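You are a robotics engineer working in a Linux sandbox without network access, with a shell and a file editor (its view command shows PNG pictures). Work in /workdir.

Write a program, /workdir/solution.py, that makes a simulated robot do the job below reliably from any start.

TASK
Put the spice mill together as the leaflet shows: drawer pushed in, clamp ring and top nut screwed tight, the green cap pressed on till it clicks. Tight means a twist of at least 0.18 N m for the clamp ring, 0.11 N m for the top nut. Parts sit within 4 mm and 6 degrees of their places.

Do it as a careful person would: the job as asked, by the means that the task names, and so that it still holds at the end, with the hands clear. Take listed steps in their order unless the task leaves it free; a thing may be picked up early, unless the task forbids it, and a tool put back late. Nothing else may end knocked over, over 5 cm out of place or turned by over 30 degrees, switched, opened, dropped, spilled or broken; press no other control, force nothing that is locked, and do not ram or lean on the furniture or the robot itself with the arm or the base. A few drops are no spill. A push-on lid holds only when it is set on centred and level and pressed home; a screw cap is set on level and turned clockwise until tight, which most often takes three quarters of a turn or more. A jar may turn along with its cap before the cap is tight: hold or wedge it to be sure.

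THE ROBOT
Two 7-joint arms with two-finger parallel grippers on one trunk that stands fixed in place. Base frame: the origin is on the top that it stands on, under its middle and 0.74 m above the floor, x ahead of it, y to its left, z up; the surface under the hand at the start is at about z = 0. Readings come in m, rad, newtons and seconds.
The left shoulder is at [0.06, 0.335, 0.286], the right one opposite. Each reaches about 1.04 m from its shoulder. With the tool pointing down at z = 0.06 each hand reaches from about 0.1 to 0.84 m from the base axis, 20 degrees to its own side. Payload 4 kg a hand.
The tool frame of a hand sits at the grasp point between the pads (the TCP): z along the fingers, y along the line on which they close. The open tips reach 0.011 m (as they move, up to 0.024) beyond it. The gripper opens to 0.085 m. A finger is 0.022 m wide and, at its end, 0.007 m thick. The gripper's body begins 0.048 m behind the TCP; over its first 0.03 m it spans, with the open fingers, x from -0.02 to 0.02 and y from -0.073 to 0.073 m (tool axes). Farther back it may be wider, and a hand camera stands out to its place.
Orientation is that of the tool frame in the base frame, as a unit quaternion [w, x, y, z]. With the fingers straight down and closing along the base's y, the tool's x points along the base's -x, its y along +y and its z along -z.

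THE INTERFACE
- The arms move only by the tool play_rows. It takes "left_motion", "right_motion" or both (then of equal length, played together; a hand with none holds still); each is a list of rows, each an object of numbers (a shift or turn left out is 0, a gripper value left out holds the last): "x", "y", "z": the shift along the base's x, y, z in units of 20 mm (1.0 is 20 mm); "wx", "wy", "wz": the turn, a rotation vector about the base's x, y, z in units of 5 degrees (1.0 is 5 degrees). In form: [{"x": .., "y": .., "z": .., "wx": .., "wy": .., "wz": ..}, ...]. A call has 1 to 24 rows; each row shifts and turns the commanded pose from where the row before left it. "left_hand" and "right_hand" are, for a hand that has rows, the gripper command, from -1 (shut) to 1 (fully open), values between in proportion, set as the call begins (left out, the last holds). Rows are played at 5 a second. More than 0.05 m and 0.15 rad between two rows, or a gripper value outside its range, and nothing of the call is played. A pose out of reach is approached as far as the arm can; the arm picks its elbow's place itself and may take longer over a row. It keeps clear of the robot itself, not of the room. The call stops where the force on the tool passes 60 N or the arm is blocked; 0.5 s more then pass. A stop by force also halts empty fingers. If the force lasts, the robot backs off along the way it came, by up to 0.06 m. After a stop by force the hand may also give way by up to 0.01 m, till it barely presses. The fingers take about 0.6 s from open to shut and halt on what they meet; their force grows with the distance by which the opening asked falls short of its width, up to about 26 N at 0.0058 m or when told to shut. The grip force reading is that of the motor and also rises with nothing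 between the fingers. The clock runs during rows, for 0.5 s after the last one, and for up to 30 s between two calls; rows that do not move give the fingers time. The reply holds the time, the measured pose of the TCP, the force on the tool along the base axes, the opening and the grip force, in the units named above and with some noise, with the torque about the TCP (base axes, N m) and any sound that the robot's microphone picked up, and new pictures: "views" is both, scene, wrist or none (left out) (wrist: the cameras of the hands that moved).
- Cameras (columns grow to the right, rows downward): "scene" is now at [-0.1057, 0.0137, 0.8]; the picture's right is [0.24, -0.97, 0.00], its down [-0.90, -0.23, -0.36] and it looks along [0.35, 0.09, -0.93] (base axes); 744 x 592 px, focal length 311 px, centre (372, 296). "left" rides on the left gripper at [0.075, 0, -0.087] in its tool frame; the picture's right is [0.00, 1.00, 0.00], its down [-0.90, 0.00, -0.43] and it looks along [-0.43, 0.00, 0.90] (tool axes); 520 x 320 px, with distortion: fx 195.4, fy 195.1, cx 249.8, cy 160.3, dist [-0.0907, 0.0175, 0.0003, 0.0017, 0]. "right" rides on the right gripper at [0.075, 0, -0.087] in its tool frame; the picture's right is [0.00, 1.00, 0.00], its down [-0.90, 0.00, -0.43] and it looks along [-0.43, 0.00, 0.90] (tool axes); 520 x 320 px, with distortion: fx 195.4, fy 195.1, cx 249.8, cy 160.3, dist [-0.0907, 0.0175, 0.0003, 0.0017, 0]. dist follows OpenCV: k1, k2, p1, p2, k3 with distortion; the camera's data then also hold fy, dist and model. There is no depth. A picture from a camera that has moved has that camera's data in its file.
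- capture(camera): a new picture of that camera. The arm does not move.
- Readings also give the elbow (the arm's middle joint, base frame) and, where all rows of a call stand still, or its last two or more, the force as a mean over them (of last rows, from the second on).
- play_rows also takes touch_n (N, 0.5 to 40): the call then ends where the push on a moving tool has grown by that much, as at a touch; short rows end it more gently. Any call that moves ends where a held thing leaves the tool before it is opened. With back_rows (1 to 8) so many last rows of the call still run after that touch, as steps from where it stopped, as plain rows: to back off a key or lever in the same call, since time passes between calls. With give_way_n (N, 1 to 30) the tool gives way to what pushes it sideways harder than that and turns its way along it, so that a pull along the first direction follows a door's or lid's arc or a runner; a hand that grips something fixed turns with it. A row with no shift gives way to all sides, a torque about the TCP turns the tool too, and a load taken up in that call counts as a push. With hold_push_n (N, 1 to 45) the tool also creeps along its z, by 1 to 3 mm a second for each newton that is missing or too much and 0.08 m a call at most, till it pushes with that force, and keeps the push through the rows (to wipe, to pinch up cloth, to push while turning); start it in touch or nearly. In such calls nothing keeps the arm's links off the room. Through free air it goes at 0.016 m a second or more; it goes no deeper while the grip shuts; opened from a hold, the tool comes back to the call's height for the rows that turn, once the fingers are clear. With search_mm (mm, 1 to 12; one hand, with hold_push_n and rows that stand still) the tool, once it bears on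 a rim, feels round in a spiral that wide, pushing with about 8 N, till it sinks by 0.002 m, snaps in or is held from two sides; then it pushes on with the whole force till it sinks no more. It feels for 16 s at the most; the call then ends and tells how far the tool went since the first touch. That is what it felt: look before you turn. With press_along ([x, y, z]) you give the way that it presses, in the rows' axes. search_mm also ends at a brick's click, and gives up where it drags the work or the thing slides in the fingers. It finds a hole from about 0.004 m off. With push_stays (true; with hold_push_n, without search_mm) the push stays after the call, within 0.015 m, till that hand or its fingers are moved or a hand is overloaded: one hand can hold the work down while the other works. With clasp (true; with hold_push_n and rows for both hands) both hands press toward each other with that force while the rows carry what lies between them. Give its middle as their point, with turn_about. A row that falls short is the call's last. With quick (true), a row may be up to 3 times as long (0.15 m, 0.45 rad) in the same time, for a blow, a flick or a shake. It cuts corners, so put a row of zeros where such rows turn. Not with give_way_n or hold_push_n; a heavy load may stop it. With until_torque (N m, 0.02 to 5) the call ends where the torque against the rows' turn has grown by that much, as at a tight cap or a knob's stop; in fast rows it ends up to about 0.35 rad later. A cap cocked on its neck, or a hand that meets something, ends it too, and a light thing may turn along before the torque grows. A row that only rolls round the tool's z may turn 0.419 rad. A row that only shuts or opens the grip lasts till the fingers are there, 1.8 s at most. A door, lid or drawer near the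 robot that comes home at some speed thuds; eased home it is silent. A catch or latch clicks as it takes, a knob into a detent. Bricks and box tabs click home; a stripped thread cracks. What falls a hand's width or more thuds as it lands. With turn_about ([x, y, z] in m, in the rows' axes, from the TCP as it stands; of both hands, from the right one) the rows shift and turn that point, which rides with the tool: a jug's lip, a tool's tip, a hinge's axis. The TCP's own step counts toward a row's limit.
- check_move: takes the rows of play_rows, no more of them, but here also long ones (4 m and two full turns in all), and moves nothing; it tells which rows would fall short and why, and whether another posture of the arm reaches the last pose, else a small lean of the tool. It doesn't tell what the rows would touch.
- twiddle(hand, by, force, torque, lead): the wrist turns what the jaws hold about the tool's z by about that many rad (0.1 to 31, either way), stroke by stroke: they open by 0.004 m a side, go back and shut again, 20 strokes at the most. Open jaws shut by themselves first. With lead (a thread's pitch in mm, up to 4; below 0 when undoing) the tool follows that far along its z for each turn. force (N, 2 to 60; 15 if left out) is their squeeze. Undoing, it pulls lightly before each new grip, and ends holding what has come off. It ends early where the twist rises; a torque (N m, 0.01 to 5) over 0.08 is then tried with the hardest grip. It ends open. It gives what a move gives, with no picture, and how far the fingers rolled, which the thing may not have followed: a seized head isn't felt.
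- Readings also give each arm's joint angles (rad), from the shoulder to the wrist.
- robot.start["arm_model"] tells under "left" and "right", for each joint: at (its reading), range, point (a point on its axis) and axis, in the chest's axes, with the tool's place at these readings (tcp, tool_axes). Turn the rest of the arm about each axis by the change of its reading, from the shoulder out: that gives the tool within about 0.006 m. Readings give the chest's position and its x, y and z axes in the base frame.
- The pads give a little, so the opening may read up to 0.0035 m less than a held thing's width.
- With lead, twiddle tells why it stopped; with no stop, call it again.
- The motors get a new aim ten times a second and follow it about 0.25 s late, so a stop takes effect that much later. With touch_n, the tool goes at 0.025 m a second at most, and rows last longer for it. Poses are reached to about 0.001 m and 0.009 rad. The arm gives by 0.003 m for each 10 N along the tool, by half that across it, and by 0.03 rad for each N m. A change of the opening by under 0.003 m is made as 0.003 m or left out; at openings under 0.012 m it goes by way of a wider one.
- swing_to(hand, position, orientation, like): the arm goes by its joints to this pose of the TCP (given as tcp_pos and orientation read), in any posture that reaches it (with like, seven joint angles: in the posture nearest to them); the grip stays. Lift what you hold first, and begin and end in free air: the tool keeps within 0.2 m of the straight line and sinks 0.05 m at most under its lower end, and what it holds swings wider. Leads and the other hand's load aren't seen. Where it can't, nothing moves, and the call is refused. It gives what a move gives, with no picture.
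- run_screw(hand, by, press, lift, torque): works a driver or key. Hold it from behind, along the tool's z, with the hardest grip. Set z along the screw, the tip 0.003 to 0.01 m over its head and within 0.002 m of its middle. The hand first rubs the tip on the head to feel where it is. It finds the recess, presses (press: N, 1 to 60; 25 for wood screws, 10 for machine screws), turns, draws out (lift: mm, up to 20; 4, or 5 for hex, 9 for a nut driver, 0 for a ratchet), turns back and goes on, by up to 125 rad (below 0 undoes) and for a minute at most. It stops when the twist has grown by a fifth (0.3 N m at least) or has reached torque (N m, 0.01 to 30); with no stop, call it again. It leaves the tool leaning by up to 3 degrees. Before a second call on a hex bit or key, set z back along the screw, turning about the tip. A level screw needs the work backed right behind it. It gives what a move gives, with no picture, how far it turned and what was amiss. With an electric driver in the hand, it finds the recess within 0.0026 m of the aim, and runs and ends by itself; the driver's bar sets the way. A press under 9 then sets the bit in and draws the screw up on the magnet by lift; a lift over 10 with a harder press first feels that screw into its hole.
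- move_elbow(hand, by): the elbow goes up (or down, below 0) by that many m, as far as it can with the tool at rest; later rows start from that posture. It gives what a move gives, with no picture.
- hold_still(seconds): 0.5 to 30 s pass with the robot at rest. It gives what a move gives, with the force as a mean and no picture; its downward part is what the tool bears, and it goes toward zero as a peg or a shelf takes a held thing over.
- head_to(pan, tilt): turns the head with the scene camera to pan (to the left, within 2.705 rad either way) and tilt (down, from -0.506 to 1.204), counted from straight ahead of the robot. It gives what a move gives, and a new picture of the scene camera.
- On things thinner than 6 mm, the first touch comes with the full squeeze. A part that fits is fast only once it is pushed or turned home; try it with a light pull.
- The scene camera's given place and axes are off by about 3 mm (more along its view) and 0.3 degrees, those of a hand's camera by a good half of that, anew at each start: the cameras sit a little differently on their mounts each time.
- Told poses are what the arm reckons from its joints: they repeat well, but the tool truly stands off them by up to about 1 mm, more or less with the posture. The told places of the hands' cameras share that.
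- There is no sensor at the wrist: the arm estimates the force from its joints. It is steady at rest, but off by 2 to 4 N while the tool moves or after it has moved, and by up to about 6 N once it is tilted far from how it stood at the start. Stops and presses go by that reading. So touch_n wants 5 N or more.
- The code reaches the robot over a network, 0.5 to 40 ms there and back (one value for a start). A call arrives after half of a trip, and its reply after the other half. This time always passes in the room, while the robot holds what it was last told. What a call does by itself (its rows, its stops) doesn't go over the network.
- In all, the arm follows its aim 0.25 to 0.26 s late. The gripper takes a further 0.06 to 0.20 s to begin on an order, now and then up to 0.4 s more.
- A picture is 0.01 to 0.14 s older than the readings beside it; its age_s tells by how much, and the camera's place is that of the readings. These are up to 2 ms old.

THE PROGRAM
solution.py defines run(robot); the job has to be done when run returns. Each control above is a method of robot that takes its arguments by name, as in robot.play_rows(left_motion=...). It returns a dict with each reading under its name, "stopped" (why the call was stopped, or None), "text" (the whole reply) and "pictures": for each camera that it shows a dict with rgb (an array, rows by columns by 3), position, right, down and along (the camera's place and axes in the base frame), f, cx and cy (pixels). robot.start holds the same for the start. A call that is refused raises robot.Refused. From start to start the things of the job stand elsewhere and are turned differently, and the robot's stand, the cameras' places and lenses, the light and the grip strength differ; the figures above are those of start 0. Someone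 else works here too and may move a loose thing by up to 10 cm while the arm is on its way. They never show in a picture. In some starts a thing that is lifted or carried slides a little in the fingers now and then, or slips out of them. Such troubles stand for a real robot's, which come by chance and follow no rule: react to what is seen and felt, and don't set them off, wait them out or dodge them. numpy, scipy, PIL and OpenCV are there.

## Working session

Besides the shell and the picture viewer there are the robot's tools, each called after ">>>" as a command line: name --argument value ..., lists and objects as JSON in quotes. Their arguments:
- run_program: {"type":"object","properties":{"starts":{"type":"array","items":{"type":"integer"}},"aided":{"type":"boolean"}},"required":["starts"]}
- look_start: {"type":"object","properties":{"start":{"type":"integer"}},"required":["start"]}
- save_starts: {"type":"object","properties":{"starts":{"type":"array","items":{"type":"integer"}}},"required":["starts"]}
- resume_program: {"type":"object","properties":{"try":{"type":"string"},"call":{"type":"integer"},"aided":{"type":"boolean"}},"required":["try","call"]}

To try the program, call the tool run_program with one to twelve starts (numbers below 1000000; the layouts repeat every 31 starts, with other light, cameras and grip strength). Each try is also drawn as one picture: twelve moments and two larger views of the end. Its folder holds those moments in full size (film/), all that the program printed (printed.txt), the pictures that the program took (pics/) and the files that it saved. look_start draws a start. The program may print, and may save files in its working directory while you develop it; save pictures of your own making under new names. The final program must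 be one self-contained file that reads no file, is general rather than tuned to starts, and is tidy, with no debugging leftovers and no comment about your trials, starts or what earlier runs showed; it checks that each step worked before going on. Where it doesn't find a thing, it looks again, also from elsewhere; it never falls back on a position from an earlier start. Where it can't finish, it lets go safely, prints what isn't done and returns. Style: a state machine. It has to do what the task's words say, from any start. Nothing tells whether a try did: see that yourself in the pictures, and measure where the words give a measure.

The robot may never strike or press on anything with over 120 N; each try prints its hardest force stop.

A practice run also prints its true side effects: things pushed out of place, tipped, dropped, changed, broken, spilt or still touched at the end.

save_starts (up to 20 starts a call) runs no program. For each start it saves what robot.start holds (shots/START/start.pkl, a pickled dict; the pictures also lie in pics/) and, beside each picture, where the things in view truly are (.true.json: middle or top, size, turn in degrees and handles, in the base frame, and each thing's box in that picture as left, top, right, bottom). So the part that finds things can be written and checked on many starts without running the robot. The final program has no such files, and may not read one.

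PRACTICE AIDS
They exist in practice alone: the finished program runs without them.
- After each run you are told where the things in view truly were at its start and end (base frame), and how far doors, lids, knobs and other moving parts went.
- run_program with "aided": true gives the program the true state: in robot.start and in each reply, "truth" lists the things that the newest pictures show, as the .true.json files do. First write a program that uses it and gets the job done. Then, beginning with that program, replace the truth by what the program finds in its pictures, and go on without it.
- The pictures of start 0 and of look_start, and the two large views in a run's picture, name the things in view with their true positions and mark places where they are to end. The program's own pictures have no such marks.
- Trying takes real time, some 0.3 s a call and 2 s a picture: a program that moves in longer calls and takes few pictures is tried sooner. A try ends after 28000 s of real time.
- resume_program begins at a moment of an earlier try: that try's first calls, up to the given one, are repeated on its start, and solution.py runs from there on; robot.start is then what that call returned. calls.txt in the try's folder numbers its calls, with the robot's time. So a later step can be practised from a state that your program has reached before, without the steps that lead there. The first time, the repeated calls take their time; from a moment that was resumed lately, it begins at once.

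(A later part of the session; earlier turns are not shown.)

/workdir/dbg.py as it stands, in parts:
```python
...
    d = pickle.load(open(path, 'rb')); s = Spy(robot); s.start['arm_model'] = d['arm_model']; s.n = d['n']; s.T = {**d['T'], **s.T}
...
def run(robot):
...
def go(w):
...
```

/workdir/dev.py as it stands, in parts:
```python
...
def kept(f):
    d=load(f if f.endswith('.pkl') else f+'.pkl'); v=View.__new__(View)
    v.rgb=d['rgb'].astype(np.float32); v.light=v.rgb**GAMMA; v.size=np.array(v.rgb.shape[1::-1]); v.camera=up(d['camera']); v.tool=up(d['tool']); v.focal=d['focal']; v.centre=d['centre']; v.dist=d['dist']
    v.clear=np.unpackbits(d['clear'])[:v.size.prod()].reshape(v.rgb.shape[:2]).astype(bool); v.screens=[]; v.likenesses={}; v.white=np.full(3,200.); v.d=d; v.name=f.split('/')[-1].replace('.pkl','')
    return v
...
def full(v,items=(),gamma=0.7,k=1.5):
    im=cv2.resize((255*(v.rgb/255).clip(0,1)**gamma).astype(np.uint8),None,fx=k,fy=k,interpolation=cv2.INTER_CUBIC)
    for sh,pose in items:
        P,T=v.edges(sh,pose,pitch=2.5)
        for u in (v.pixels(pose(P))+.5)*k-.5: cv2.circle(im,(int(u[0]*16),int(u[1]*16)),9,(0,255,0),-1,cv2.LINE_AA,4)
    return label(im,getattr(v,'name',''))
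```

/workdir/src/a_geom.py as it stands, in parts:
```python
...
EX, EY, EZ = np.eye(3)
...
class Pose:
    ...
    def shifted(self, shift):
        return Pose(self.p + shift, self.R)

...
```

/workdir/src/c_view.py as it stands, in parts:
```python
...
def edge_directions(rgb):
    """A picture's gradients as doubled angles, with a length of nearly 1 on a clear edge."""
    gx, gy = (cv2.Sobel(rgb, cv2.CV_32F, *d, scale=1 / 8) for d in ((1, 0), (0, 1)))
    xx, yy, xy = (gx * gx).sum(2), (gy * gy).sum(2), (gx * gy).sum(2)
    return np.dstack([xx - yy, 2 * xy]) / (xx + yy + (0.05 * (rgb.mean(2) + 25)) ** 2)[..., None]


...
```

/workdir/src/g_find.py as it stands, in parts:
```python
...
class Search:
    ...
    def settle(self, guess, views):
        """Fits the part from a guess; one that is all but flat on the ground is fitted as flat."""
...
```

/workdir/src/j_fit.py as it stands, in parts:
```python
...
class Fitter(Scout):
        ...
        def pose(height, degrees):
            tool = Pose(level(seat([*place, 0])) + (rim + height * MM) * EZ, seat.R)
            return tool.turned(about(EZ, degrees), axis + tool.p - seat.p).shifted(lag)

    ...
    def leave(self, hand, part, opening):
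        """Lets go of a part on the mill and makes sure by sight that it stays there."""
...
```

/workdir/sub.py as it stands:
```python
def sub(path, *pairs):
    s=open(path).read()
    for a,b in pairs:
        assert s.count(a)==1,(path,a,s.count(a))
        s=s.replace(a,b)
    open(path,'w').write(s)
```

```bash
                foot = level(R @ shape.middle) + EZ * (shape.points @ R[2]).min()
                for (rank, spot), yaw in itertools.product(enumerate(spots), range(0, 360, 30) if lean < 68 else ()):
                    askew = abs(wrap(yaw - box.pose.yaw)) / 90 if part.name == 'drawer' else 0
                    found.append((cost + lean / 60 + 0.1 * rank + askew, Pose(spot, about(EZ, yaw)) @ Pose(-foot, R)))
            return found

        return goals

    def site(self):
"""))
sub('src/i_scout.py',("""    def survey(self):
""","""    def survey(self, least=FAINT):
"""),("""                if fit.support >= FAINT:
                    world.note(part, fit.pose, before)""","""                if fit.support >= (FAINT if before else least):
                    world.note(part, fit.pose, before)"""),
("""        if part.name == 'crank':
            poses = [Pose(self.world.seat(part).p, about(EZ, a)) for a in range(0, 360, 2)]
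            return self.see_fitted(view, part, poses, grid(1.5, 3, 3, 0), freedom((2, 2, 0.3), (0.7, 0.7, 3)))
""","""        if part.name == 'crank':
            return self.see_crank(view)
"""),
("""    def see_seated(self, view, part):
""","""    def see_crank(self, view):
        \"\"\"Finds which way the crank points; the knob and the cap, once on, go along with it.\"\"\"
        world, crank = self.world, self.world.parts['crank']
        riders = [part for part in world.fitted() if part.seat[0]]
        for part in riders:
            part.pose = None
        shape = CRANK_WITH_KNOB if riders else CRANK
        poses = [Pose(world.seat(crank).p, about(EZ, a)) for a in range(0, 360, 2)]
        seen = self.see_fitted(view, crank, poses, grid(1.5, 3, 3, 0), freedom((2, 2, 0.3), (0.7, 0.7, 3)), shape)
        for part in riders:
            part.pose = world.seat(part)
        return seen

    def see_seated(self, view, part):
"""),
("""poses, shifts, prior):
        \"\"\"Finds a part on the mill, among these poses and shifts.\"\"\"
        fit = find_shape(part.shape,""","""poses, shifts, prior, shape=None):
        \"\"\"Finds a part on the mill, among these poses and shifts.\"\"\"
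        fit = find_shape(shape or part.shape,"""))
sub('src/b_parts.py',("""HOLDER = ring""","""CRANK_WITH_KNOB = Shape(*CRANK.solids, Lathe([(0, 11), (12.9, 11), (12.9, 37), (0, 37)], PIN / MM))
HOLDER = ring"""))
E
cat > dbg.py <<'E'


# ---- development only ----
import pickle, time, os, re, traceback
np.set_printoptions(precision=1, suppress=True, linewidth=200)
NAMES = {'box': 'spice mill box', 'drawer': 'mill drawer', 'spindle': 'mill spindle', 'hopper': 'mill hopper', 'lid': 'hopper lid', 'crank': 'mill crank', 'knob': 'crank knob', 'cap': 'knob cap'}
def save(name, obj): pickle.dump(obj, open(name + '.pkl', 'wb'))
def pp(p): return None if p is None else (p.p, p.R)
def up(t): return None if t is None else Pose(*t)
def log(*a):
    with open('log.txt', 'a') as f: print(*a, file=f)
class Spy:
    def __init__(self, robot):
        self.r = robot; self.n = 0; self.t0 = time.time(); self.T = {}; self.Refused = robot.Refused; self.start = dict(robot.start); self.note(robot.start); self.last = robot.start
    def note(self, o):
        for t in o.get('truth') or []: self.T[t['name']] = t
    def __getattr__(self, k):
        def f(**a):
            o = getattr(self.r, k)(**a); self.n += 1; self.note(o); self.last = o
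            with open('joints.txt', 'a') as out:
                for h in ('left', 'right'):
                    if h + '_motion' in a or a.get('hand') == h:
                        print(self.n, o['time'], int(time.time() - self.t0), k[:4], h[0], len(a.get(h + '_motion', ())), np.array(o[h + '_tcp_pos']) * 1e3, np.round(np.degrees(o[h + '_joint angles'])).astype(int), np.array(o[h + '_contact_force']), o[h + '_opening'], self.said()[:150], file=out)
            s = self.said()
            if s and 'as much as was asked' not in s and k != 'head_to' or 'heard' in s: log('  #%d said:' % self.n, s[:200])
            return o
        return f
    def truth(self, name): return self.T.get(NAMES.get(name, name))
    def said(self):
        return ' | '.join(l for l in self.last['text'].splitlines() if not re.match(r'(left|right)_|(left|right) joints allow|chest|head pan|time:|truth|picture', l))[:600]
def snapshot(w):
    s = w.rig.robot; W = w.world
    return dict(n=s.n, T=dict(s.T), arm_model=s.start['arm_model'], board=pp(W.board), fixtures={k: pp(v[1]) for k, v in W.fixtures.items()},
        clutter=W.clutter and [b.span for b in W.clutter.solids], reserved=[pp(r[1]) for r in W.reserved], in_holder=bool(W.in_holder), open=[x.name for x in w.open],
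        parts={k: (pp(p.pose), p.fitted, p.screwed) for k, p in W.parts.items()},
        hands={h.name: (pp(h.mount), pp(h.aim), h.white, h.load and (h.load.part.name, h.load.part.handles.index(h.load.handle), pp(h.load.hold), h.load.pitch, h.load.opening), pp(h.pose), h.opening) for h in w.rig.hands})
def revive(w, d):
    W = w.world; W.board = up(d['board'])
    for k, v in d['fixtures'].items(): W.fixtures[k] = ({'leaflet': LEAFLET, 'holder': HOLDER}.get(k, POST), up(v))
    W.clutter = d['clutter'] and Shape(*[Block(*(s / MM)) for s in d['clutter']]); W.reserved = list(zip((MILL_ROOM, DRAWER_ROOM), map(up, d['reserved']))); W.in_holder = W.parts['spindle'] if d['in_holder'] else None
    for k, (p, f, sc) in d['parts'].items(): W.parts[k].pose = up(p); W.parts[k].fitted = f; W.parts[k].screwed = sc
    for h in w.rig.hands:
        m, a, h.white, l, pose, h.opening = d['hands'][h.name]; h.mount = up(m); h.aim = up(a); h.pose = up(pose); h.load = None
        if l: p = W.parts[l[0]]; h.load = Grasp(p, p.handles[l[1]], h, up(l[2]), l[3], l[4])
    w.open = [State[x] for x in d['open']]
def resumed(robot, path):
    d = pickle.load(open(path, 'rb')); s = Spy(robot); s.start['arm_model'] = d['arm_model']; s.n = d['n']; s.T = {**d['T'], **s.T}
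    w = Dev(s); revive(w, d); return w
class Dev(Job):
    stop_at = None; skip = ()
    def __init__(w, robot):
        Job.__init__(w, robot); w.s = robot; look = w.rig.look; w.depth = 0
        def kept(hand):
            v = look(hand); v.n = w.s.n
            save('v%03d' % w.s.n, dict(rgb=np.clip(v.rgb * 64, 0, 65535).astype(np.uint16), camera=pp(v.camera), tool=pp(v.tool), focal=v.focal, centre=v.centre, dist=v.dist, clear=np.packbits(v.clear), hand=hand.name, world=snapshot(w)))
            return v
        w.rig.look = kept
    def err(w, part, pose=None):
        t = w.s.truth(part.name); pose = pose or part.pose
        if pose is None: return 'LOST'
        own = 'at %s tilt %d' % (np.round(pose(part.shape.middle) * 1e3).astype(int), round(pose.tilt))
        if not t: return own
        return own + '/%d err %s%s' % (t['tilt'], (pose(part.shape.middle) - t['centre']) * 1e3, '' if part.round else ' yaw %.1f' % wrap(pose.yaw - t['yaw']))
    def say(w, *a): log('  #%d t%d' % (w.s.n, w.rig.reply['time']), *a)
    def next_state(w, state):
        if state.name == w.stop_at: return State.DONE
        if state.name in w.skip: w.open.remove(state); return w.open[0]
        save('mark_%03d_%s' % (w.s.n, state.name), snapshot(w)); log('STATE', state.name, 'call', w.s.n, 't', w.rig.reply['time'], 'real', int(time.time() - w.s.t0))
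        n = sum(w.mishaps.values()); nxt = Job.next_state(w, state)
        if sum(w.mishaps.values()) > n: log('MISHAP in', state.name, 'call', w.s.n)
        return nxt
    def survey(w, *a):
        Job.survey(w, *a)
        for p in w.world.parts.values():
            if not p.fitted: log('    ', p.name, w.err(p))
    def inspect(w, p):
        FITS.clear()
        try: Job.inspect(w, p)
        finally: w.say('inspect', p.name, w.err(p), 'q', ' '.join(FITS))
    def find_front(w): Job.find_front(w); w.say('front', w.err(w.world.box))
    def calibrate(w, h): Job.calibrate(w, h); w.say('calib', h.name, (h.mount.p - MOUNT.p) * 1e3, w.err(w.world.box))
    def close_on(w, g):
        r = Job.close_on(w, g); w.say('close_on', g.part.name, g.hand.name, 'pitch', g.pitch, 'open %.0f' % (g.opening * 1e3), 'now %.1f' % (g.hand.opening * 1e3), r); return r
    def set_down(w, h, goal):
        p = h.load.part; Job.set_down(w, h, goal); w.say('set_down', p.name, np.round(p.middle * 1e3), 'tilt %d' % p.pose.tilt)
    def see_hold(w, g, v, *a):
        m = g.part.shape.middle; b = g.hold; FITS.clear(); r = Job.see_hold(w, g, v, *a)
        w.say('hold', g.part.name, 'change', (g.hold(m) - b(m)) * 1e3, np.degrees(turn_between(b.R, g.hold.R)), FITS, w.err(g.part, v.tool @ g.hold)); return r
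    def see_mill(w, v):
        b = w.world.box.pose; FITS.clear(); r = Job.see_mill(w, v); w.say('mill', r, FITS, 'moved', (w.world.box.pose.p - b.p)[:2] * 1e3, w.err(w.world.box)); return r
    def see_fitted(w, v, p, *a):
        FITS.clear(); r = Job.see_fitted(w, v, p, *a); w.say('seated', p.name, r, FITS, w.err(p)); return r
    def feel_in(w, h, goal, *a):
        r = Job.feel_in(w, h, goal, *a); w.say('feel_in', r, goal.inv(h.pose.p) * [1e3, 1e3, -1e3], 'F', h.force); return r
    def peck(w, h, seat, *a):
        n = w.s.n; z = h.pose.p[2] - seat.p[2]; r = Job.peck(w, h, seat, *a); w.say('peck', r, 'at %.1f' % (z * 1e3), 'x', w.s.n - n, seat.inv(h.pose.p)[:2] * 1e3); return r
FITS = []
def _spy():
    global find_shape
    fs, best, init = find_shape, Search.best, Mishap.__init__
    def find_shape(*a, **k): f = fs(*a, **k); FITS.append('%.2f/%d' % (f.support, f.samples)); return f
    def b(self, spots): f = best(self, spots); FITS.append('%.2f(t%d)' % (f.support, f.pose.tilt if f.pose else -1)); return f
    Search.best = b
    def i(self, *a): init(self, *a); log('  RAISE', *a)
    Mishap.__init__ = i
_spy()
def run(robot):
    w = Dev(Spy(robot)); w.stop_at = STOP; w.skip = SKIP; go(w)
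def go(w):
    state = w.open[0]
    while state not in (State.DONE, State.FAILED): state = w.next_state(state)
    if state is State.FAILED: w.give_up()
    log('END', state.name, w.doubts, 't', w.rig.reply['time'], 'real', int(time.time() - w.s.t0)); print(state.name, w.doubts)
STOP = None; SKIP = ()
E
cat > mk <<'E'
#!/bin/sh
# mk            -> clean final program;  mk dev "python lines" -> with logging
cd /workdir
if [ "$1" = dev ]; then (cat src/[a-y]_*.py dbg.py; echo "$2") > solution.py; else cat src/[a-y]_*.py > solution.py; fi
python3 -c "import ast;ast.parse(open('solution.py').read())"; python3 -m pyflakes solution.py 2>/dev/null | head
E
./mk dev "STOP='BURR_RING'"; wc -l solution.py; python3 -c "import pyflakes" ; python3 -c "
import runpy; runpy.run_path('solution.py')"; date
```

```text
2393 solution.py
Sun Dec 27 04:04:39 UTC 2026Traceback (most recent call last):
  File "<string>", line 1, in <module>
    import pyflakes
ModuleNotFoundError: No module named 'pyflakes'
```

```bash
cd /workdir; python3 - <<'E'
from sub import sub
sub('dbg.py',("""        if state.name in w.skip: w.open.remove(state); return w.open[0]
""","""        if state.name in w.skip:
            h = next(h for h in w.rig.hands if h.load); g = w.settle(h); g.part.pose = g.part.pose.shifted(0.006 * EZ); w.leave(h, g.part, g.opening); w.open.remove(state); return w.open[0]
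"""))
sub('dev.py',("""    v.rgb=d['rgb'].astype(np.float32);""","""    v.rgb=d['rgb'].astype(np.float32)/(64 if 'world' in d else 1); v.directions=edge_directions(v.rgb);"""),
("v.white=np.full(3,200.);","v.white=d['world']['hands'][d['hand']][2] if 'world' in d else np.full(3,200.);"))
E
./mk dev "STOP='SPINDLE'"
```

```text
(no output)
```

>>> run_program --starts '[8,2]' --aided true

```text
start 8: the program ran to its end; ended at 1252 s after 448 calls; force stops 0; side effects: none; picture: runs/029_start8/film.png
truly, at the start (base frame, m): spice mill box middle [0.188, 0.053, 0.053], turned -16.0 degrees; mill drawer middle [0.211, 0.419, 0.032], turned -7.0 degrees; burr ring middle [0.182, 0.309, 0.023], turned -149.0 degrees; mill spindle middle [0.34, 0.22, 0.078], turned -90.0 degrees; mill hopper middle [0.401, -0.156, 0.035], turned -104.0 degrees; hopper lid middle [0.315, -0.298, 0.024], turned -90.0 degrees; thrust washer middle [0.337, 0.145, 0.016], turned 175.0 degrees; mill crank middle [0.226, -0.129, 0.035], turned -113.0 degrees; lock collar middle [0.263, 0.276, 0.016], turned 76.0 degrees; crank knob middle [0.152, -0.269, 0.025], turned 31.0 degrees; clamp ring middle [0.16, 0.204, 0.02], turned -15.0 degrees; top nut middle [0.269, -0.205, 0.021], turned -15.0 degrees; knob cap middle [0.054, -0.135, 0.007], turned 86.0 degrees; spice mill leaflet middle [0.53, 0.26, 0.133], turned -90.0 degrees; white work board middle [0.29, 0.07, 0.012], turned -90.0 degrees
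truly, at the end (base frame, m): spice mill box middle [0.321, 0.01, 0.053], turned -133.0 degrees; mill drawer middle [0.305, 0.023, 0.042], turned -133.0 degrees; burr ring middle [0.321, 0.011, 0.089], turned -87.0 degrees; mill spindle middle [0.34, 0.22, 0.078], turned -90.0 degrees; mill hopper middle [0.401, -0.156, 0.035], turned -104.0 degrees; hopper lid middle [0.315, -0.298, 0.024], turned -90.0 degrees; thrust washer middle [0.337, 0.145, 0.016], turned 175.0 degrees; mill crank middle [0.226, -0.129, 0.035], turned -113.0 degrees; lock collar middle [0.263, 0.276, 0.016], turned 76.0 degrees; crank knob middle [0.152, -0.269, 0.025], turned 31.0 degrees; clamp ring middle [0.321, 0.01, 0.096], turned -85.0 degrees; top nut middle [0.269, -0.205, 0.021], turned -15.0 degrees; knob cap middle [0.054, -0.135, 0.007], turned 86.0 degrees; white work board middle [0.29, 0.07, 0.012], turned -90.0 degrees; checked towel middle [0.274, 0.621, 0.024], its own corners [[0.172, 0.707, 0.005], [0.249, 0.627, 0.001], [0.392, 0.629, 0.001], [0.308, 0.512, 0.002]], 16% lying open; spice mill leaflet middle [0.53, 0.26, 0.133], turned -90.0 degrees
Mishap (put the drawer in): stopped in row 15 (left hand): the held thing left the tool; the commanded pose is now the measured one
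Mishap (put the drawer in): the drawer does not go into the box
Mishap (put the drawer in): the drawer does not go into the box
DONE []

start 2: the program ran to its end; ended at 544 s after 180 calls; force stops 0; side effects: none; picture: runs/029_start2/film.png
truly, at the start (base frame, m): spice mill box middle [0.278, 0.064, 0.053], turned 92.0 degrees; mill drawer middle [0.314, 0.461, 0.032], turned -17.0 degrees; burr ring middle [0.22, 0.34, 0.023], turned -90.0 degrees; mill spindle middle [0.34, 0.27, 0.078], turned -90.0 degrees; mill hopper middle [0.45, -0.11, 0.03], turned 51.0 degrees; hopper lid middle [0.315, -0.248, 0.024], turned -90.0 degrees; thrust washer middle [0.388, 0.129, 0.016], turned -49.0 degrees; mill crank middle [0.215, -0.122, 0.035], turned 28.0 degrees; lock collar middle [0.292, 0.355, 0.016], turned 44.0 degrees; crank knob middle [0.207, -0.331, 0.013], turned -5.0 degrees; clamp ring middle [0.16, 0.086, 0.02], turned -159.0 degrees; top nut middle [0.139, -0.272, 0.014], turned 89.0 degrees; knob cap middle [0.1, -0.105, 0.007], turned 36.0 degrees; spice mill leaflet middle [0.53, 0.31, 0.133], turned -90.0 degrees; white work board middle [0.29, 0.12, 0.012], turned -90.0 degrees; yellow t-shirt middle [0.26, -0.447, 0.032], its own corners (two of the hem, then the upper outer ends) [[0.265, -0.526, 0.001], [0.256, -0.454, 0.001], [0.359, -0.398, 0.001], [0.184, -0.502, 0.001]], the middle of its top edge [0.283, -0.363, 0.005], 20% lying open
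truly, at the end (base frame, m): spice mill box middle [0.32, 0.003, 0.053], turned -170.0 degrees; mill drawer middle [0.316, 0.023, 0.042], turned -170.0 degrees; burr ring middle [0.32, 0.003, 0.089], turned -136.0 degrees; mill spindle middle [0.34, 0.27, 0.078], turned -90.0 degrees; mill hopper middle [0.45, -0.11, 0.03], turned 51.0 degrees; hopper lid middle [0.315, -0.248, 0.024], turned -90.0 degrees; thrust washer middle [0.388, 0.129, 0.016], turned -49.0 degrees; mill crank middle [0.215, -0.122, 0.035], turned 28.0 degrees; lock collar middle [0.292, 0.355, 0.016], turned 44.0 degrees; crank knob middle [0.207, -0.331, 0.013], turned -5.0 degrees; clamp ring middle [0.32, 0.003, 0.096], turned 139.0 degrees; top nut middle [0.139, -0.272, 0.014], turned 89.0 degrees; knob cap middle [0.1, -0.105, 0.007], turned 36.0 degrees; white work board middle [0.29, 0.12, 0.012], turned -90.0 degrees; checked towel middle [0.275, 0.67, 0.024], its own corners [[0.172, 0.757, 0.005], [0.249, 0.677, 0.001], [0.393, 0.678, 0.001], [0.309, 0.562, 0.002]], 16% lying open; spice mill leaflet middle [0.53, 0.31, 0.133], turned -90.0 degrees
DONE []
```

```bash
cd /workdir; cut -c1-210 runs/029_start8/log.txt
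```

```text
STATE SURVEY call 0 t 0.0 real 0
     box at [188  53  53] tilt 0/0 err [-0.1 -0.1 -0. ] yaw 89.8
     drawer at [212 418  32] tilt 0/0 err [ 1.3 -0.7 -0.1] yaw 0.1
     burr ring at [183 309  23] tilt 0/0 err [ 0.9 -0.1 -0. ]
     clamp ring at [161 204  20] tilt 0/0 err [ 0.7  0.3 -0. ]
     spindle at [340 220  77] tilt 0/0 err [-0.1 -0.1 -0.5]
     hopper at [ 399 -156   35] tilt 0/0 err [-2.5 -0.4 -0.1]
     lid at [ 313 -298   24] tilt 0/0 err [-2.1  0.1 -0.1]
     thrust washer at [337 144  16] tilt 0/0 err [-0.4 -0.5 -0. ]
     crank at [ 224 -129   35] tilt 0/0 err [-2.1  0.2 -0.3] yaw -0.0
     lock collar at [263 275  16] tilt 0/0 err [ 0.5 -0.9 -0. ]
     top nut at [ 267 -205   20] tilt 0/0 err [-2.1 -0.3 -0.5]
     knob at [ 151 -269   25] tilt 0/0 err [-1.   0.  -0.1]
     cap at [  54 -135    6] tilt 0/0 err [ 0.2 -0.3 -0.5]
STATE BOX call 28 t 51.3 real 119
  #41 t128 inspect box at [187  52  53] tilt 0/0 err [-1.2 -0.7  0. ] yaw 89.8 q 0.34(t0) 0.30(t0)
  #52 t174 front at [187  52  53] tilt 0/0 err [-1.2 -0.7  0. ] yaw -0.2
  #55 t182 close_on box left pitch 0 open 59 now 44.4 True
  #60 t191 set_down box [299.  10.  53.] tilt 0
  #69 t212 calib left [ 0.3 -0.1 -1.9] at [299   9  53] tilt 0/0 err [-0.6  0.5 -0. ] yaw 0.1
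  #79 t242 calib right [ 1.1  2.5 -1.9] at [300  10  53] tilt 0/0 err [-0.4  0.8 -0. ] yaw 0.0
STATE DRAWER call 79 t 242.5 real 373
  #86 t260 inspect drawer at [211 419  32] tilt 0/0 err [ 0.5 -0.2  0. ] yaw 0.0 q 0.33(t0) 0.31(t0)
  #89 t270 close_on drawer left pitch -15 open 19 now 4.8 True
  #91 said: stopped in row 15 (left hand): the held thing left the tool; the commanded pose is now the measured one
  RAISE stopped in row 15 (left hand): the held thing left the tool; the commanded pose is now the measured one
MISHAP in DRAWER call 91
STATE RECOVER call 91 t 275.4 real 433
  #96 t290 mill True ['0.71/338'] moved [ 0.1 -0.6] at [300   9  53] tilt 0/0 err [-0.3  0.2  0. ] yaw 0.3
     drawer at [312 390  32] tilt 0/0 err [-0.1 -0.1 -0. ] yaw 0.2
     burr ring at [182 309  23] tilt 0/0 err [ 0.2 -0.2 -0. ]
     clamp ring at [160 204  20] tilt 0/0 err [-0.3  0.1 -0. ]
     spindle at [340 219  78] tilt 0/0 err [-0.  -1.2 -0.5]
     hopper at [ 401 -156   35] tilt 0/0 err [ 0.3  0.2 -0.1]
     lid at [ 315 -297   24] tilt 0/0 err [ 0.3  0.7 -0.1]
     thrust washer at [337 144  16] tilt 0/0 err [ 0.4 -0.9  0. ]
     crank at [ 226 -128   35] tilt 0/0 err [ 0.1  1.  -0.3] yaw -0.6
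     lock collar at [263 275  16] tilt 0/0 err [ 0.4 -0.5  0. ]
     top nut at [ 269 -205   20] tilt 0/0 err [ 0.1  0.4 -0.5]
     knob at [ 153 -268   25] tilt 0/0 err [ 0.8  0.8 -0.1]
     cap at [  54 -134    6] tilt 0/0 err [ 0.3  1.2 -0.5]
STATE DRAWER call 119 t 325.6 real 545
  #125 t375 inspect drawer at [312 390  32] tilt 0/0 err [-0.1 -0.1  0.1] yaw 0.2 q 0.30(t0) 0.31(t0)
  #128 t389 close_on drawer left pitch 0 open 19 now 4.8 True
  #133 t396 set_down drawer [332. 370.  32.] tilt 0
  #137 t406 inspect drawer at [331 369  32] tilt 0/0 err [0.1 0.3 0. ] yaw 0.1 q 0.39(t0) 0.33(t0)
  #140 t420 close_on drawer left pitch 0 open 20 now 6.7 True
  #141 t421 hold drawer change [-0.3  0.2  0. ] [ 1.  -0.3  0.1] ['0.64/450'] at [330 369  32] tilt 1/0 err [-0.6  0.2  0.1] yaw 0.0
  #144 t427 mill True ['0.69/346'] moved [-0.4  0.5] at [299  10  53] tilt 0/0 err [-0.7  0.6  0. ] yaw 0.1
  #144 t427 hold drawer change [ 1.6 -0.8 -0.6] [ 0.3 -0.7  0.3] ['0.38/432'] at [173 -26 114] tilt 1/3 err [ 1.8 -1.3  6.3] yaw -0.1
  #146 t429 mill True ['0.68/229'] moved [-0.1  0.2] at [299  10  53] tilt 0/0 err [-0.7  0.8  0. ] yaw 0.1
  #146 t429 hold drawer change [-0.3  0.2  0.3] [-0.1 -0.1  0.3] ['0.38/433'] at [171 -24  47] tilt 0/4 err [ 2.1 -0.9  6.2] yaw -0.4
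  #149 t432 mill True ['0.69/243'] moved [5.2 1.1] at [304  11  53] tilt 0/0 err [-0.5 -0.   0.1] yaw -0.6
  #152 t435 mill True ['0.70/341'] moved [ 0.2 -0.1] at [305  11  53] tilt 0/0 err [-0.3 -0.1  0.1] yaw -0.5
  #152 t435 hold drawer change [-0.3  0.2  1.6] [-0.   0.2  0.2] ['0.39/427'] at [176 -23 112] tilt 0/5 err [ 1.1 -0.2  4.8] yaw -1.0
  #154 t437 mill True ['0.67/238'] moved [0.1 0.2] at [305  11  53] tilt 0/0 err [-0.2  0.   0.1] yaw -0.6
  #154 t437 hold drawer change [-0.5  0.5  1.6] [-0.9  0.1 -0.1] ['0.44/435'] at [177 -23  46] tilt 1/4 err [0.8 0.2 3. ] yaw -1.4
  #157 t440 mill True ['0.71/279'] moved [4.3 1.1] at [309  12  53] tilt 0/0 err [0.1 0.1 0.1] yaw 0.1
  #160 t443 mill True ['0.71/352'] moved [-0.4 -0.4] at [309  12  53] tilt 0/0 err [-0.4 -0.2  0.1] yaw 0.2
  #160 t443 hold drawer change [0.1 0.5 0.3] [-1.5  0.1 -0.2] ['0.48/367'] at [181 -24 113] tilt 2/4 err [ 0.6 -0.   3.1] yaw -0.7
  #162 t445 mill True ['0.70/281'] moved [-0.   0.2] at [309  12  53] tilt 0/0 err [-0.4 -0.   0.1] yaw 0.1
  #162 t445 hold drawer change [ 0.1 -0.1 -0.4] [-0.6  0.  -0.1] ['0.51/383'] at [182 -25  48] tilt 1/2 err [ 0.6 -0.   2.9] yaw -0.9
  #165 t448 mill True ['0.71/289'] moved [11.1  2.8] at [320  15  53] tilt 0/0 err [-0.3  0.7  0.2] yaw -0.6
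  RAISE the drawer does not go into the box
MISHAP in DRAWER call 166
STATE RECOVER call 166 t 449.9 real 756
  #171 t460 set_down drawer [332. 370.  32.] tilt 0
     box at [320  14  53] tilt 0/0 err [0.1 0.5 0. ] yaw -0.6
     drawer at [332 369  32] tilt 0/0 err [0.5 0.5 0. ] yaw -0.6
     burr ring at [182 309  23] tilt 0/0 err [ 0.1 -0.1 -0. ]
     clamp ring at [160 205  20] tilt 0/0 err [ 0.1  0.6 -0. ]
     spindle at [340 220  78] tilt 0/0 err [-0.1 -0.4 -0.5]
     hopper at [ 401 -156   35] tilt 0/0 err [ 0.1 -0.1 -0.1]
     lid at [ 315 -298   24] tilt 0/0 err [ 0.1  0.5 -0. ]
     thrust washer at [337 145  16] tilt 0/0 err [0.3 0.1 0. ]
     crank at [ 226 -128   35] tilt 0/0 err [-0.1  0.8 -0.3] yaw 0.1
     lock collar at [264 276  16] tilt 0/0 err [ 0.6 -0.5  0. ]
     top nut at [ 269 -205   20] tilt 0/0 err [-0.   0.3 -0.5]
     knob at [ 153 -268   25] tilt 0/0 err [ 0.7  0.6 -0. ]
     cap at [  54 -134    6] tilt 0/0 err [ 0.4  0.8 -0.5]
STATE BOX call 197 t 502.1 real 879
  #207 t567 inspect box at [320  14  53] tilt 0/0 err [ 0.1  0.4 -0. ] yaw -0.6 q 0.38(t0) 0.36(t0)
  #213 t587 front at [320  14  53] tilt 0/0 err [ 0.1  0.4 -0. ] yaw -0.6
  #221 t608 calib left [ 0.3 -0.3 -1.8] at [320  14  53] tilt 0/0 err [ 0.   0.2 -0. ] yaw -0.5
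  #231 t638 calib right [ 1.   2.4 -1.9] at [320  15  53] tilt 0/0 err [ 0.1  0.7 -0. ] yaw -0.6
STATE DRAWER call 231 t 638.9 real 1080
  #238 t661 inspect drawer at [331 369  32] tilt 0/0 err [0.1 0.5 0. ] yaw -0.3 q 0.30(t0) 0.31(t0)
  #241 t672 close_on drawer left pitch 0 open 20 now 6.7 True
  #242 t673 hold drawer change [-0.3  0.3 -0.9] [ 1.2 -0.2 -0. ] ['0.69/438'] at [331 368  33] tilt 1/1 err [ 0.  -0.1 -0. ] yaw -0.3
  #245 t679 mill True ['0.69/337'] moved [-0.   0.2] at [320  15  53] tilt 0/0 err [ 0.1  0.8 -0. ] yaw -0.5
  #245 t679 hold drawer change [1.3 0.3 1.5] [-1.4 -0.4  0.1] ['0.51/391'] at [193 -25 111] tilt 1/3 err [ 0.2 -1.1  4.4] yaw 0.1
  #247 t681 mill True ['0.68/244'] moved [-0.4  0.1] at [320  15  53] tilt 0/0 err [-0.2  0.9 -0. ] yaw -0.6
  #247 t681 hold drawer change [-0.2 -0.4  0. ] [-0.2 -0.4  0.3] ['0.50/374'] at [194 -23  47] tilt 0/1 err [ 0.5 -0.3  3.8] yaw -0.9
  #250 t684 mill True ['0.68/254'] moved [4.8 1.3] at [325  16  53] tilt 0/0 err [-0.4  0.3 -0. ] yaw -0.3
  #253 t687 mill True ['0.68/347'] moved [ 0.1 -0.2] at [325  16  53] tilt 0/0 err [-0.3  0.  -0. ] yaw -0.3
  #253 t687 hold drawer change [0.1 0.3 0.5] [-0.5  0.2 -0. ] ['0.48/375'] at [198 -23 112] tilt 1/2 err [ 0.8 -0.9  4.1] yaw -0.7
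  #255 t689 mill True ['0.68/267'] moved [-0.3  0.1] at [324  16  53] tilt 0/0 err [-0.6  0.2 -0. ] yaw -0.4
  #255 t689 hold drawer change [-0.1 -0.1 -0.1] [-0.2 -0.2  0. ] ['0.51/371'] at [198 -22  47] tilt 0/1 err [-0.  -0.2  4.2] yaw -0.2
  #258 t692 mill True ['0.70/261'] moved [13.5  3.4] at [338  20  53] tilt 0/0 err [-0.1  0.6 -0. ] yaw -0.3
  #261 t695 mill True ['0.70/351'] moved [0.2 0.1] at [338  20  53] tilt 0/0 err [ 0.1  0.8 -0.1] yaw -0.2
  #261 t695 hold drawer change [0.  0.3 0.3] [0.  0.1 0.1] ['0.49/373'] at [212 -19 113] tilt 0/2 err [ 0.6 -0.7  4.6] yaw -0.2
  #263 t697 mill True ['0.71/269'] moved [-0.3  0.1] at [338  20  53] tilt 0/0 err [-0.2  0.8 -0. ] yaw -0.3
  #263 t697 hold drawer change [-0.  -0.1  0. ] [-0.2  0.  -0. ] ['0.51/375'] at [212 -19  47] tilt 0/2 err [ 0.3 -0.8  4.2] yaw -0.2
  #266 t700 mill True ['0.71/276'] moved [4.2 1. ] at [342  21  53] tilt 0/0 err [-0.   0.8 -0. ] yaw -0.1
  RAISE the drawer does not go into the box
MISHAP in DRAWER call 267
STATE RECOVER call 267 t 701.7 real 1186
  #272 t713 set_down drawer [330. 370.  32.] tilt 0
     box at [342  20  53] tilt 0/0 err [0.5 0.4 0.1] yaw -0.1
     drawer at [329 369  32] tilt 0/0 err [ 0.3 -0.4 -0. ] yaw 0.3
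     burr ring at [182 309  23] tilt 0/0 err [ 0.4 -0.3 -0. ]
     clamp ring at [160 204  20] tilt 0/0 err [ 0.3  0.1 -0. ]
     spindle at [340 220  78] tilt 0/0 err [ 0.3 -0.2 -0.5]
     hopper at [ 402 -156   35] tilt 0/0 err [ 0.6 -0.2 -0.1]
     lid at [ 315 -298   24] tilt 0/0 err [ 0.4  0.5 -0. ]
     thrust washer at [337 145  16] tilt 0/0 err [ 0.1 -0.2  0. ]
     crank at [ 225 -129   35] tilt 0/0 err [-0.6  0.4 -0.3] yaw -0.4
     lock collar at [264 276  16] tilt 0/0 err [ 0.6 -0.5 -0. ]
     top nut at [ 269 -205   20] tilt 0/0 err [-0.  -0.1 -0.5]
     knob at [ 153 -268   25] tilt 0/0 err [ 0.8  0.7 -0.1]
     cap at [  55 -134    6] tilt 0/0 err [ 1.   0.8 -0.5]
STATE BOX call 298 t 754.1 real 1309
  #308 t818 inspect box at [342  21  53] tilt 0/0 err [ 0.4  0.6 -0.1] yaw -0.2 q 0.37(t0) 0.35(t0)
  #314 t837 front at [342  21  53] tilt 0/0 err [ 0.4  0.6 -0.1] yaw -0.2
  #317 t847 close_on box left pitch 0 open 59 now 44.9 True
  #322 t854 set_down box [320.  10.  53.] tilt 0
  #330 t871 calib left [ 0.6 -0.4 -1.9] at [321  10  53] tilt 0/0 err [-0.3  0.1 -0. ] yaw -0.5
  #340 t901 calib right [ 1.2  2.4 -1.9] at [321  11  53] tilt 0/0 err [-0.1  0.7 -0. ] yaw -0.6
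STATE DRAWER call 340 t 901.0 real 1511
  #347 t923 inspect drawer at [333 371  32] tilt 0/0 err [ 4.3  2.3 -0. ] yaw 0.5 q 0.31(t0) 0.27(t0)
  #350 t932 close_on drawer left pitch 0 open 20 now 6.7 True
  #351 t933 hold drawer change [-5.1 -0.1 -0.2] [ 1.  -0.2 -0.1] ['0.64/397'] at [329 368  32] tilt 1/1 err [0.1 0.3 0.2] yaw 0.6
  #355 t941 mill True ['0.69/345'] moved [ 0.1 -0.4] at [321  10  53] tilt 0/0 err [-0.1  0.3 -0. ] yaw -0.5
  #355 t941 hold drawer change [-0.5 -0.7  1.5] [ 0.9 -0.1  0.3] ['0.68/437'] at [193  43 111] tilt 1/1 err [ 1.3  0.3 -2.1] yaw 0.1
  #357 t943 mill True ['0.61/244'] moved [-0.1  0.5] at [321  11  53] tilt 0/0 err [-0.1  0.8 -0.1] yaw -0.5
  #357 t943 hold drawer change [-0.1 -0.2  0.4] [ 0.1  0.  -0. ] ['0.63/416'] at [192  43  46] tilt 0/2 err [ 0.9  0.3 -2.1] yaw -0.3
  #360 t949 mill True ['0.64/352'] moved [ 0.1 -0.1] at [321  11  53] tilt 0/0 err [-0.   0.6 -0.1] yaw -0.5
STATE PUSH_DRAWER call 362 t 952.0 real 1590
  #367 t968 mill True ['0.74/320'] moved [ 0.7 -0.8] at [322  10  53] tilt 0/0 err [ 0.7 -0.1  0. ] yaw -0.8
  #367 t968 seated drawer True ['0.60/247'] at [271  23  42] tilt 0/0 err [ 0.5 -0.5  0. ] yaw -0.3
  #383 t1012 mill True ['0.74/319'] moved [-0.2  0.3] at [321  10  53] tilt 0/0 err [0.5 0.2 0.1] yaw -0.6
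  #383 t1012 seated drawer True ['0.54/140'] at [303  14  42] tilt 0/0 err [ 1.8 -0.2  0.2] yaw -0.6
STATE BURR_RING call 383 t 1012.0 real 1649
  #385 t1014 inspect burr ring at [182 309  23] tilt 0/0 err [ 0.4 -0.1 -0. ] q 0.42(t0)
  #388 t1023 close_on burr ring right pitch 0 open 50 now 36.0 True
  #389 t1024 hold burr ring change [-0.6 -0.   0. ] [0. 0. 0.] ['0.60/135'] at [182 310  23] tilt 0/0 err [ 0.2  0.6 -0. ]
  #392 t1029 mill True ['0.68/209'] moved [-0.5  0.6] at [321  11  53] tilt 0/0 err [0.  0.7 0.1] yaw -0.7
  #392 t1029 hold burr ring change [-0.1 -0.   0. ] [0. 0. 0.] ['0.58/136'] at [303 -19 135] tilt 0/0 err [ 0.1 -0.1 -0.3]
  #395 t1034 feel_in True [-0.  -0.9 -0.1] F [ 1.  -1.3  0.7]
  #400 t1038 mill True ['0.74/211'] moved [ 0.2 -0.3] at [321  10  53] tilt 0/0 err [0.2 0.4 0.1] yaw -0.7
  #400 t1038 seated burr ring True ['0.58/113'] at [322  10  89] tilt 0/0 err [ 0.8 -0.8  0.1]
STATE CLAMP_RING call 400 t 1038.9 real 1688
  #409 t1073 inspect clamp ring at [161 204  21] tilt 6/0 err [0.7 0.1 0.5] q 0.37(t8) 0.46(t6)
  #417 t1102 close_on clamp ring right pitch 0 open 68 now 53.5 True
  #422 t1109 set_down clamp ring [190. 170.  20.] tilt 0
  #425 t1111 inspect clamp ring at [189 169  20] tilt 0/0 err [ 0.3 -0.3  0.1] q 0.44(t0)
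  #428 t1118 close_on clamp ring right pitch 0 open 68 now 53.3 True
  #429 t1119 hold clamp ring change [ 0.1 -0.   0. ] [0. 0. 0.] ['0.48/263'] at [189 169  20] tilt 0/0 err [ 0.2 -0.2  0. ]
  #432 t1123 mill True ['0.66/182'] moved [-0.2  0.1] at [321  11  53] tilt 0/0 err [0.  0.6 0.1] yaw -0.7
  #432 t1123 hold clamp ring change [-0.7 -0.   0. ] [0. 0. 0.] ['0.52/261'] at [302 -21 138] tilt 0/0 err [-0.7 -0.9 -0.4]
  #435 t1127 feel_in True [-0.8 -0.4 -0.4] F [ 0.2 -0.6  1.1]
STATE TIGHTEN_CLAMP_RING call 435 t 1127.7 real 1787
  #436 said: fingers rolled: 9.006 | strokes: 4
  #438 said: fingers rolled: 9.006 | strokes: 4
  #440 said: fingers rolled: 1.571 | strokes: 4 | stopped: the twist at the wrist rose to the torque asked for
  #442 said: fingers rolled: 0.0 | strokes: 2 | stopped: the twist at the wrist rose to the torque asked for
  #448 t1251 mill True ['0.14/195', '0.88/126', '0.89/126'] moved [-0.  -0.4] at [321  10  53] tilt 0/0 err [-0.   0.2  0.1] yaw -0.4
  #448 t1251 seated clamp ring True ['0.56/148'] at [322  10  96] tilt 0/0 err [0.5 0.3 0.1]
END DONE [] t 1251.5 real 2044
```

```bash
cd /workdir; cut -c1-210 runs/029_start2/log.txt
```

```text
STATE SURVEY call 0 t 0.0 real 0
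     box at [279  67  53] tilt 0/0 err [0.9 3.4 0.1] yaw -90.4
     drawer at [315 463  32] tilt 0/0 err [0.9 1.5 0. ] yaw -0.0
     burr ring at [221 341  23] tilt 0/0 err [0.8 0.8 0. ]
     clamp ring at [159  90  20] tilt 0/0 err [-0.6  4.  -0. ]
     spindle at [342 271  78] tilt 0/0 err [ 1.5  0.8 -0.5]
     hopper at [ 451 -107   30] tilt 16/16 err [1.1 3.  0. ]
     lid at [ 315 -244   24] tilt 0/0 err [0.3 3.6 0.1]
     thrust washer at [390 129  16] tilt 0/0 err [2.  0.2 0. ]
     crank at [ 214 -118   35] tilt 0/0 err [-0.7  3.5 -0.2] yaw -0.3
     lock collar at [293 356  16] tilt 0/0 err [1.3 0.6 0. ]
     top nut at [ 137 -269    9] tilt 0/90 err [-1.9  3.3 -5.5]
     knob at [ 210 -328   13] tilt 90/90 err [ 2.8  2.8 -0.2]
     cap at [  99 -101    7] tilt 0/0 err [-1.3  4.  -0.4]
STATE BOX call 29 t 53.7 real 112
  #35 t100 inspect box at [279  64  53] tilt 0/0 err [1.2 0.2 0. ] yaw -90.3 q 0.40(t0)
  #52 t146 front at [279  64  53] tilt 0/0 err [1.2 0.2 0. ] yaw -0.3
  #55 t156 close_on box left pitch 0 open 59 now 44.5 True
  #60 t165 set_down box [321.   4.  53.] tilt 0
  #68 t182 calib left [0.2 0.4 1.2] at [320   3  53] tilt 0/0 err [ 1.3 -0.4 -0. ] yaw 0.2
  #78 t211 calib right [-3.9 -0.9  1.9] at [319   3  53] tilt 0/0 err [ 0.4 -0.3 -0. ] yaw -0.1
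STATE DRAWER call 78 t 211.6 real 312
  #85 t232 inspect drawer at [315 462  32] tilt 0/0 err [0.6 0.8 0.1] yaw 0.3 q 0.39(t0) 0.37(t0)
  #88 t244 close_on drawer left pitch 0 open 20 now 6.6 True
  #89 t245 hold drawer change [-0.3 -0.  -0.2] [ 0.5 -0.2 -0.2] ['0.65/372'] at [314 461  32] tilt 1/1 err [0.3 0.4 0.2] yaw 0.7
  #93 t253 mill True ['0.69/339'] moved [ 1.2 -0.1] at [321   3  53] tilt 0/0 err [ 1.6 -0.4 -0. ] yaw 0.1
  #93 t253 hold drawer change [-0.1 -0.1 -0.2] [-0.8 -0.1 -0. ] ['0.63/365'] at [294 132 113] tilt 1/0 err [ 0.2 -0.2 -0.1] yaw 0.1
  #95 t255 mill True ['0.69/250'] moved [-0.  0.] at [321   3  53] tilt 0/0 err [ 1.5 -0.4 -0. ] yaw -0.1
  #95 t255 hold drawer change [-0.1  0.  -0.1] [-0.3 -0.1  0. ] ['0.64/362'] at [295 132  47] tilt 0/1 err [ 1.2 -0.1  0. ] yaw 0.2
  #98 t261 mill True ['0.66/359'] moved [ 0.1 -0.2] at [321   2  53] tilt 0/0 err [ 1.6 -0.7 -0. ] yaw 0.1
STATE PUSH_DRAWER call 100 t 263.5 real 412
  #105 t277 mill True ['0.73/309'] moved [-1.3 -0.1] at [319   2  53] tilt 0/0 err [ 0.3 -0.7 -0.1] yaw -0.2
  #105 t277 seated drawer True ['0.60/243'] at [310  52  42] tilt 0/0 err [ 0.8 -0.7 -0.2] yaw -0.1
  #119 t315 mill True ['0.68/311'] moved [0.2 0. ] at [319   2  53] tilt 0/0 err [ 0.5 -0.7 -0.1] yaw -0.2
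  #119 t315 seated drawer True ['0.63/138'] at [315  22  41] tilt 0/0 err [ 0.3 -1.3 -0.5] yaw -0.2
STATE BURR_RING call 119 t 315.2 real 493
  #126 t337 inspect burr ring at [221 340  23] tilt 0/0 err [ 1.1 -0.1  0. ] q 0.21(t0) 0.31(t0)
  #131 t355 close_on burr ring right pitch 0 open 50 now 35.9 True
  #132 t355 hold burr ring change [-0.3  0.  -0. ] [-0. -0.  0.] ['0.65/188'] at [222 340  23] tilt 0/0 err [0.1 0.6 0.1]
  #135 t360 mill True ['0.70/207'] moved [-0.1  0.3] at [319   3  53] tilt 0/0 err [ 0.4 -0.4 -0.2] yaw -0.2
  #135 t360 hold burr ring change [-0.   0.1 -0. ] [-0. -0. -0.] ['0.56/186'] at [296 -23 133] tilt 0/0 err [-0.1  0.6 -0. ]
  #139 t365 peck True at 8.1 x 1 [-0.  -0.2]
  #140 t367 feel_in True [ 0.4 -0.1  0.4] F [-1.7  0.8  0.6]
  #145 t373 mill True ['0.80/206'] moved [-0.1  0. ] at [319   3  53] tilt 0/0 err [ 0.3 -0.4 -0.2] yaw -0.2
  #145 t373 seated burr ring True ['0.63/124'] at [319   1  89] tilt 0/0 err [ 0.5 -1.9 -0.2]
STATE CLAMP_RING call 145 t 373.0 real 602
  #153 t395 inspect clamp ring at [160  86  20] tilt 0/0 err [ 0.2 -0.1  0. ] q 0.30(t0) 0.36(t0)
  #160 t421 close_on clamp ring right pitch 0 open 68 now 53.8 True
  #161 t421 hold clamp ring change [0.2 0.  0. ] [ 0.  0. -0.] ['0.46/267'] at [160  86  20] tilt 0/0 err [ 0.4  0.2 -0. ]
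  #164 t425 mill True ['0.72/183'] moved [ 0.2 -0.2] at [319   2  53] tilt 0/0 err [ 0.5 -0.5 -0.3] yaw -0.2
  #164 t425 hold clamp ring change [-0.8 -0.   0. ] [-0.  0.  0.] ['0.49/267'] at [294 -23 138] tilt 0/0 err [-0.4 -0.7 -0.4]
  #167 t430 feel_in True [-0.5 -0.4  0.3] F [-0.9  0.4  0. ]
STATE TIGHTEN_CLAMP_RING call 167 t 430.5 real 678
  #168 said: fingers rolled: 9.006 | strokes: 4
  #170 said: fingers rolled: 9.006 | strokes: 4
  #172 said: fingers rolled: 0.838 | strokes: 2 | stopped: the twist at the wrist rose to the torque asked for
  #174 said: fingers rolled: 0.017 | strokes: 2 | stopped: the twist at the wrist rose to the torque asked for
  #180 t543 mill True ['0.91/126'] moved [0.7 0.6] at [320   3  53] tilt 0/0 err [ 0.1  0.  -0.2] yaw -0.5
  #180 t543 seated clamp ring True ['0.73/148'] at [320   3  96] tilt 0/0 err [-0.2 -0.1 -0.2]
END DONE [] t 543.8 real 1019
```

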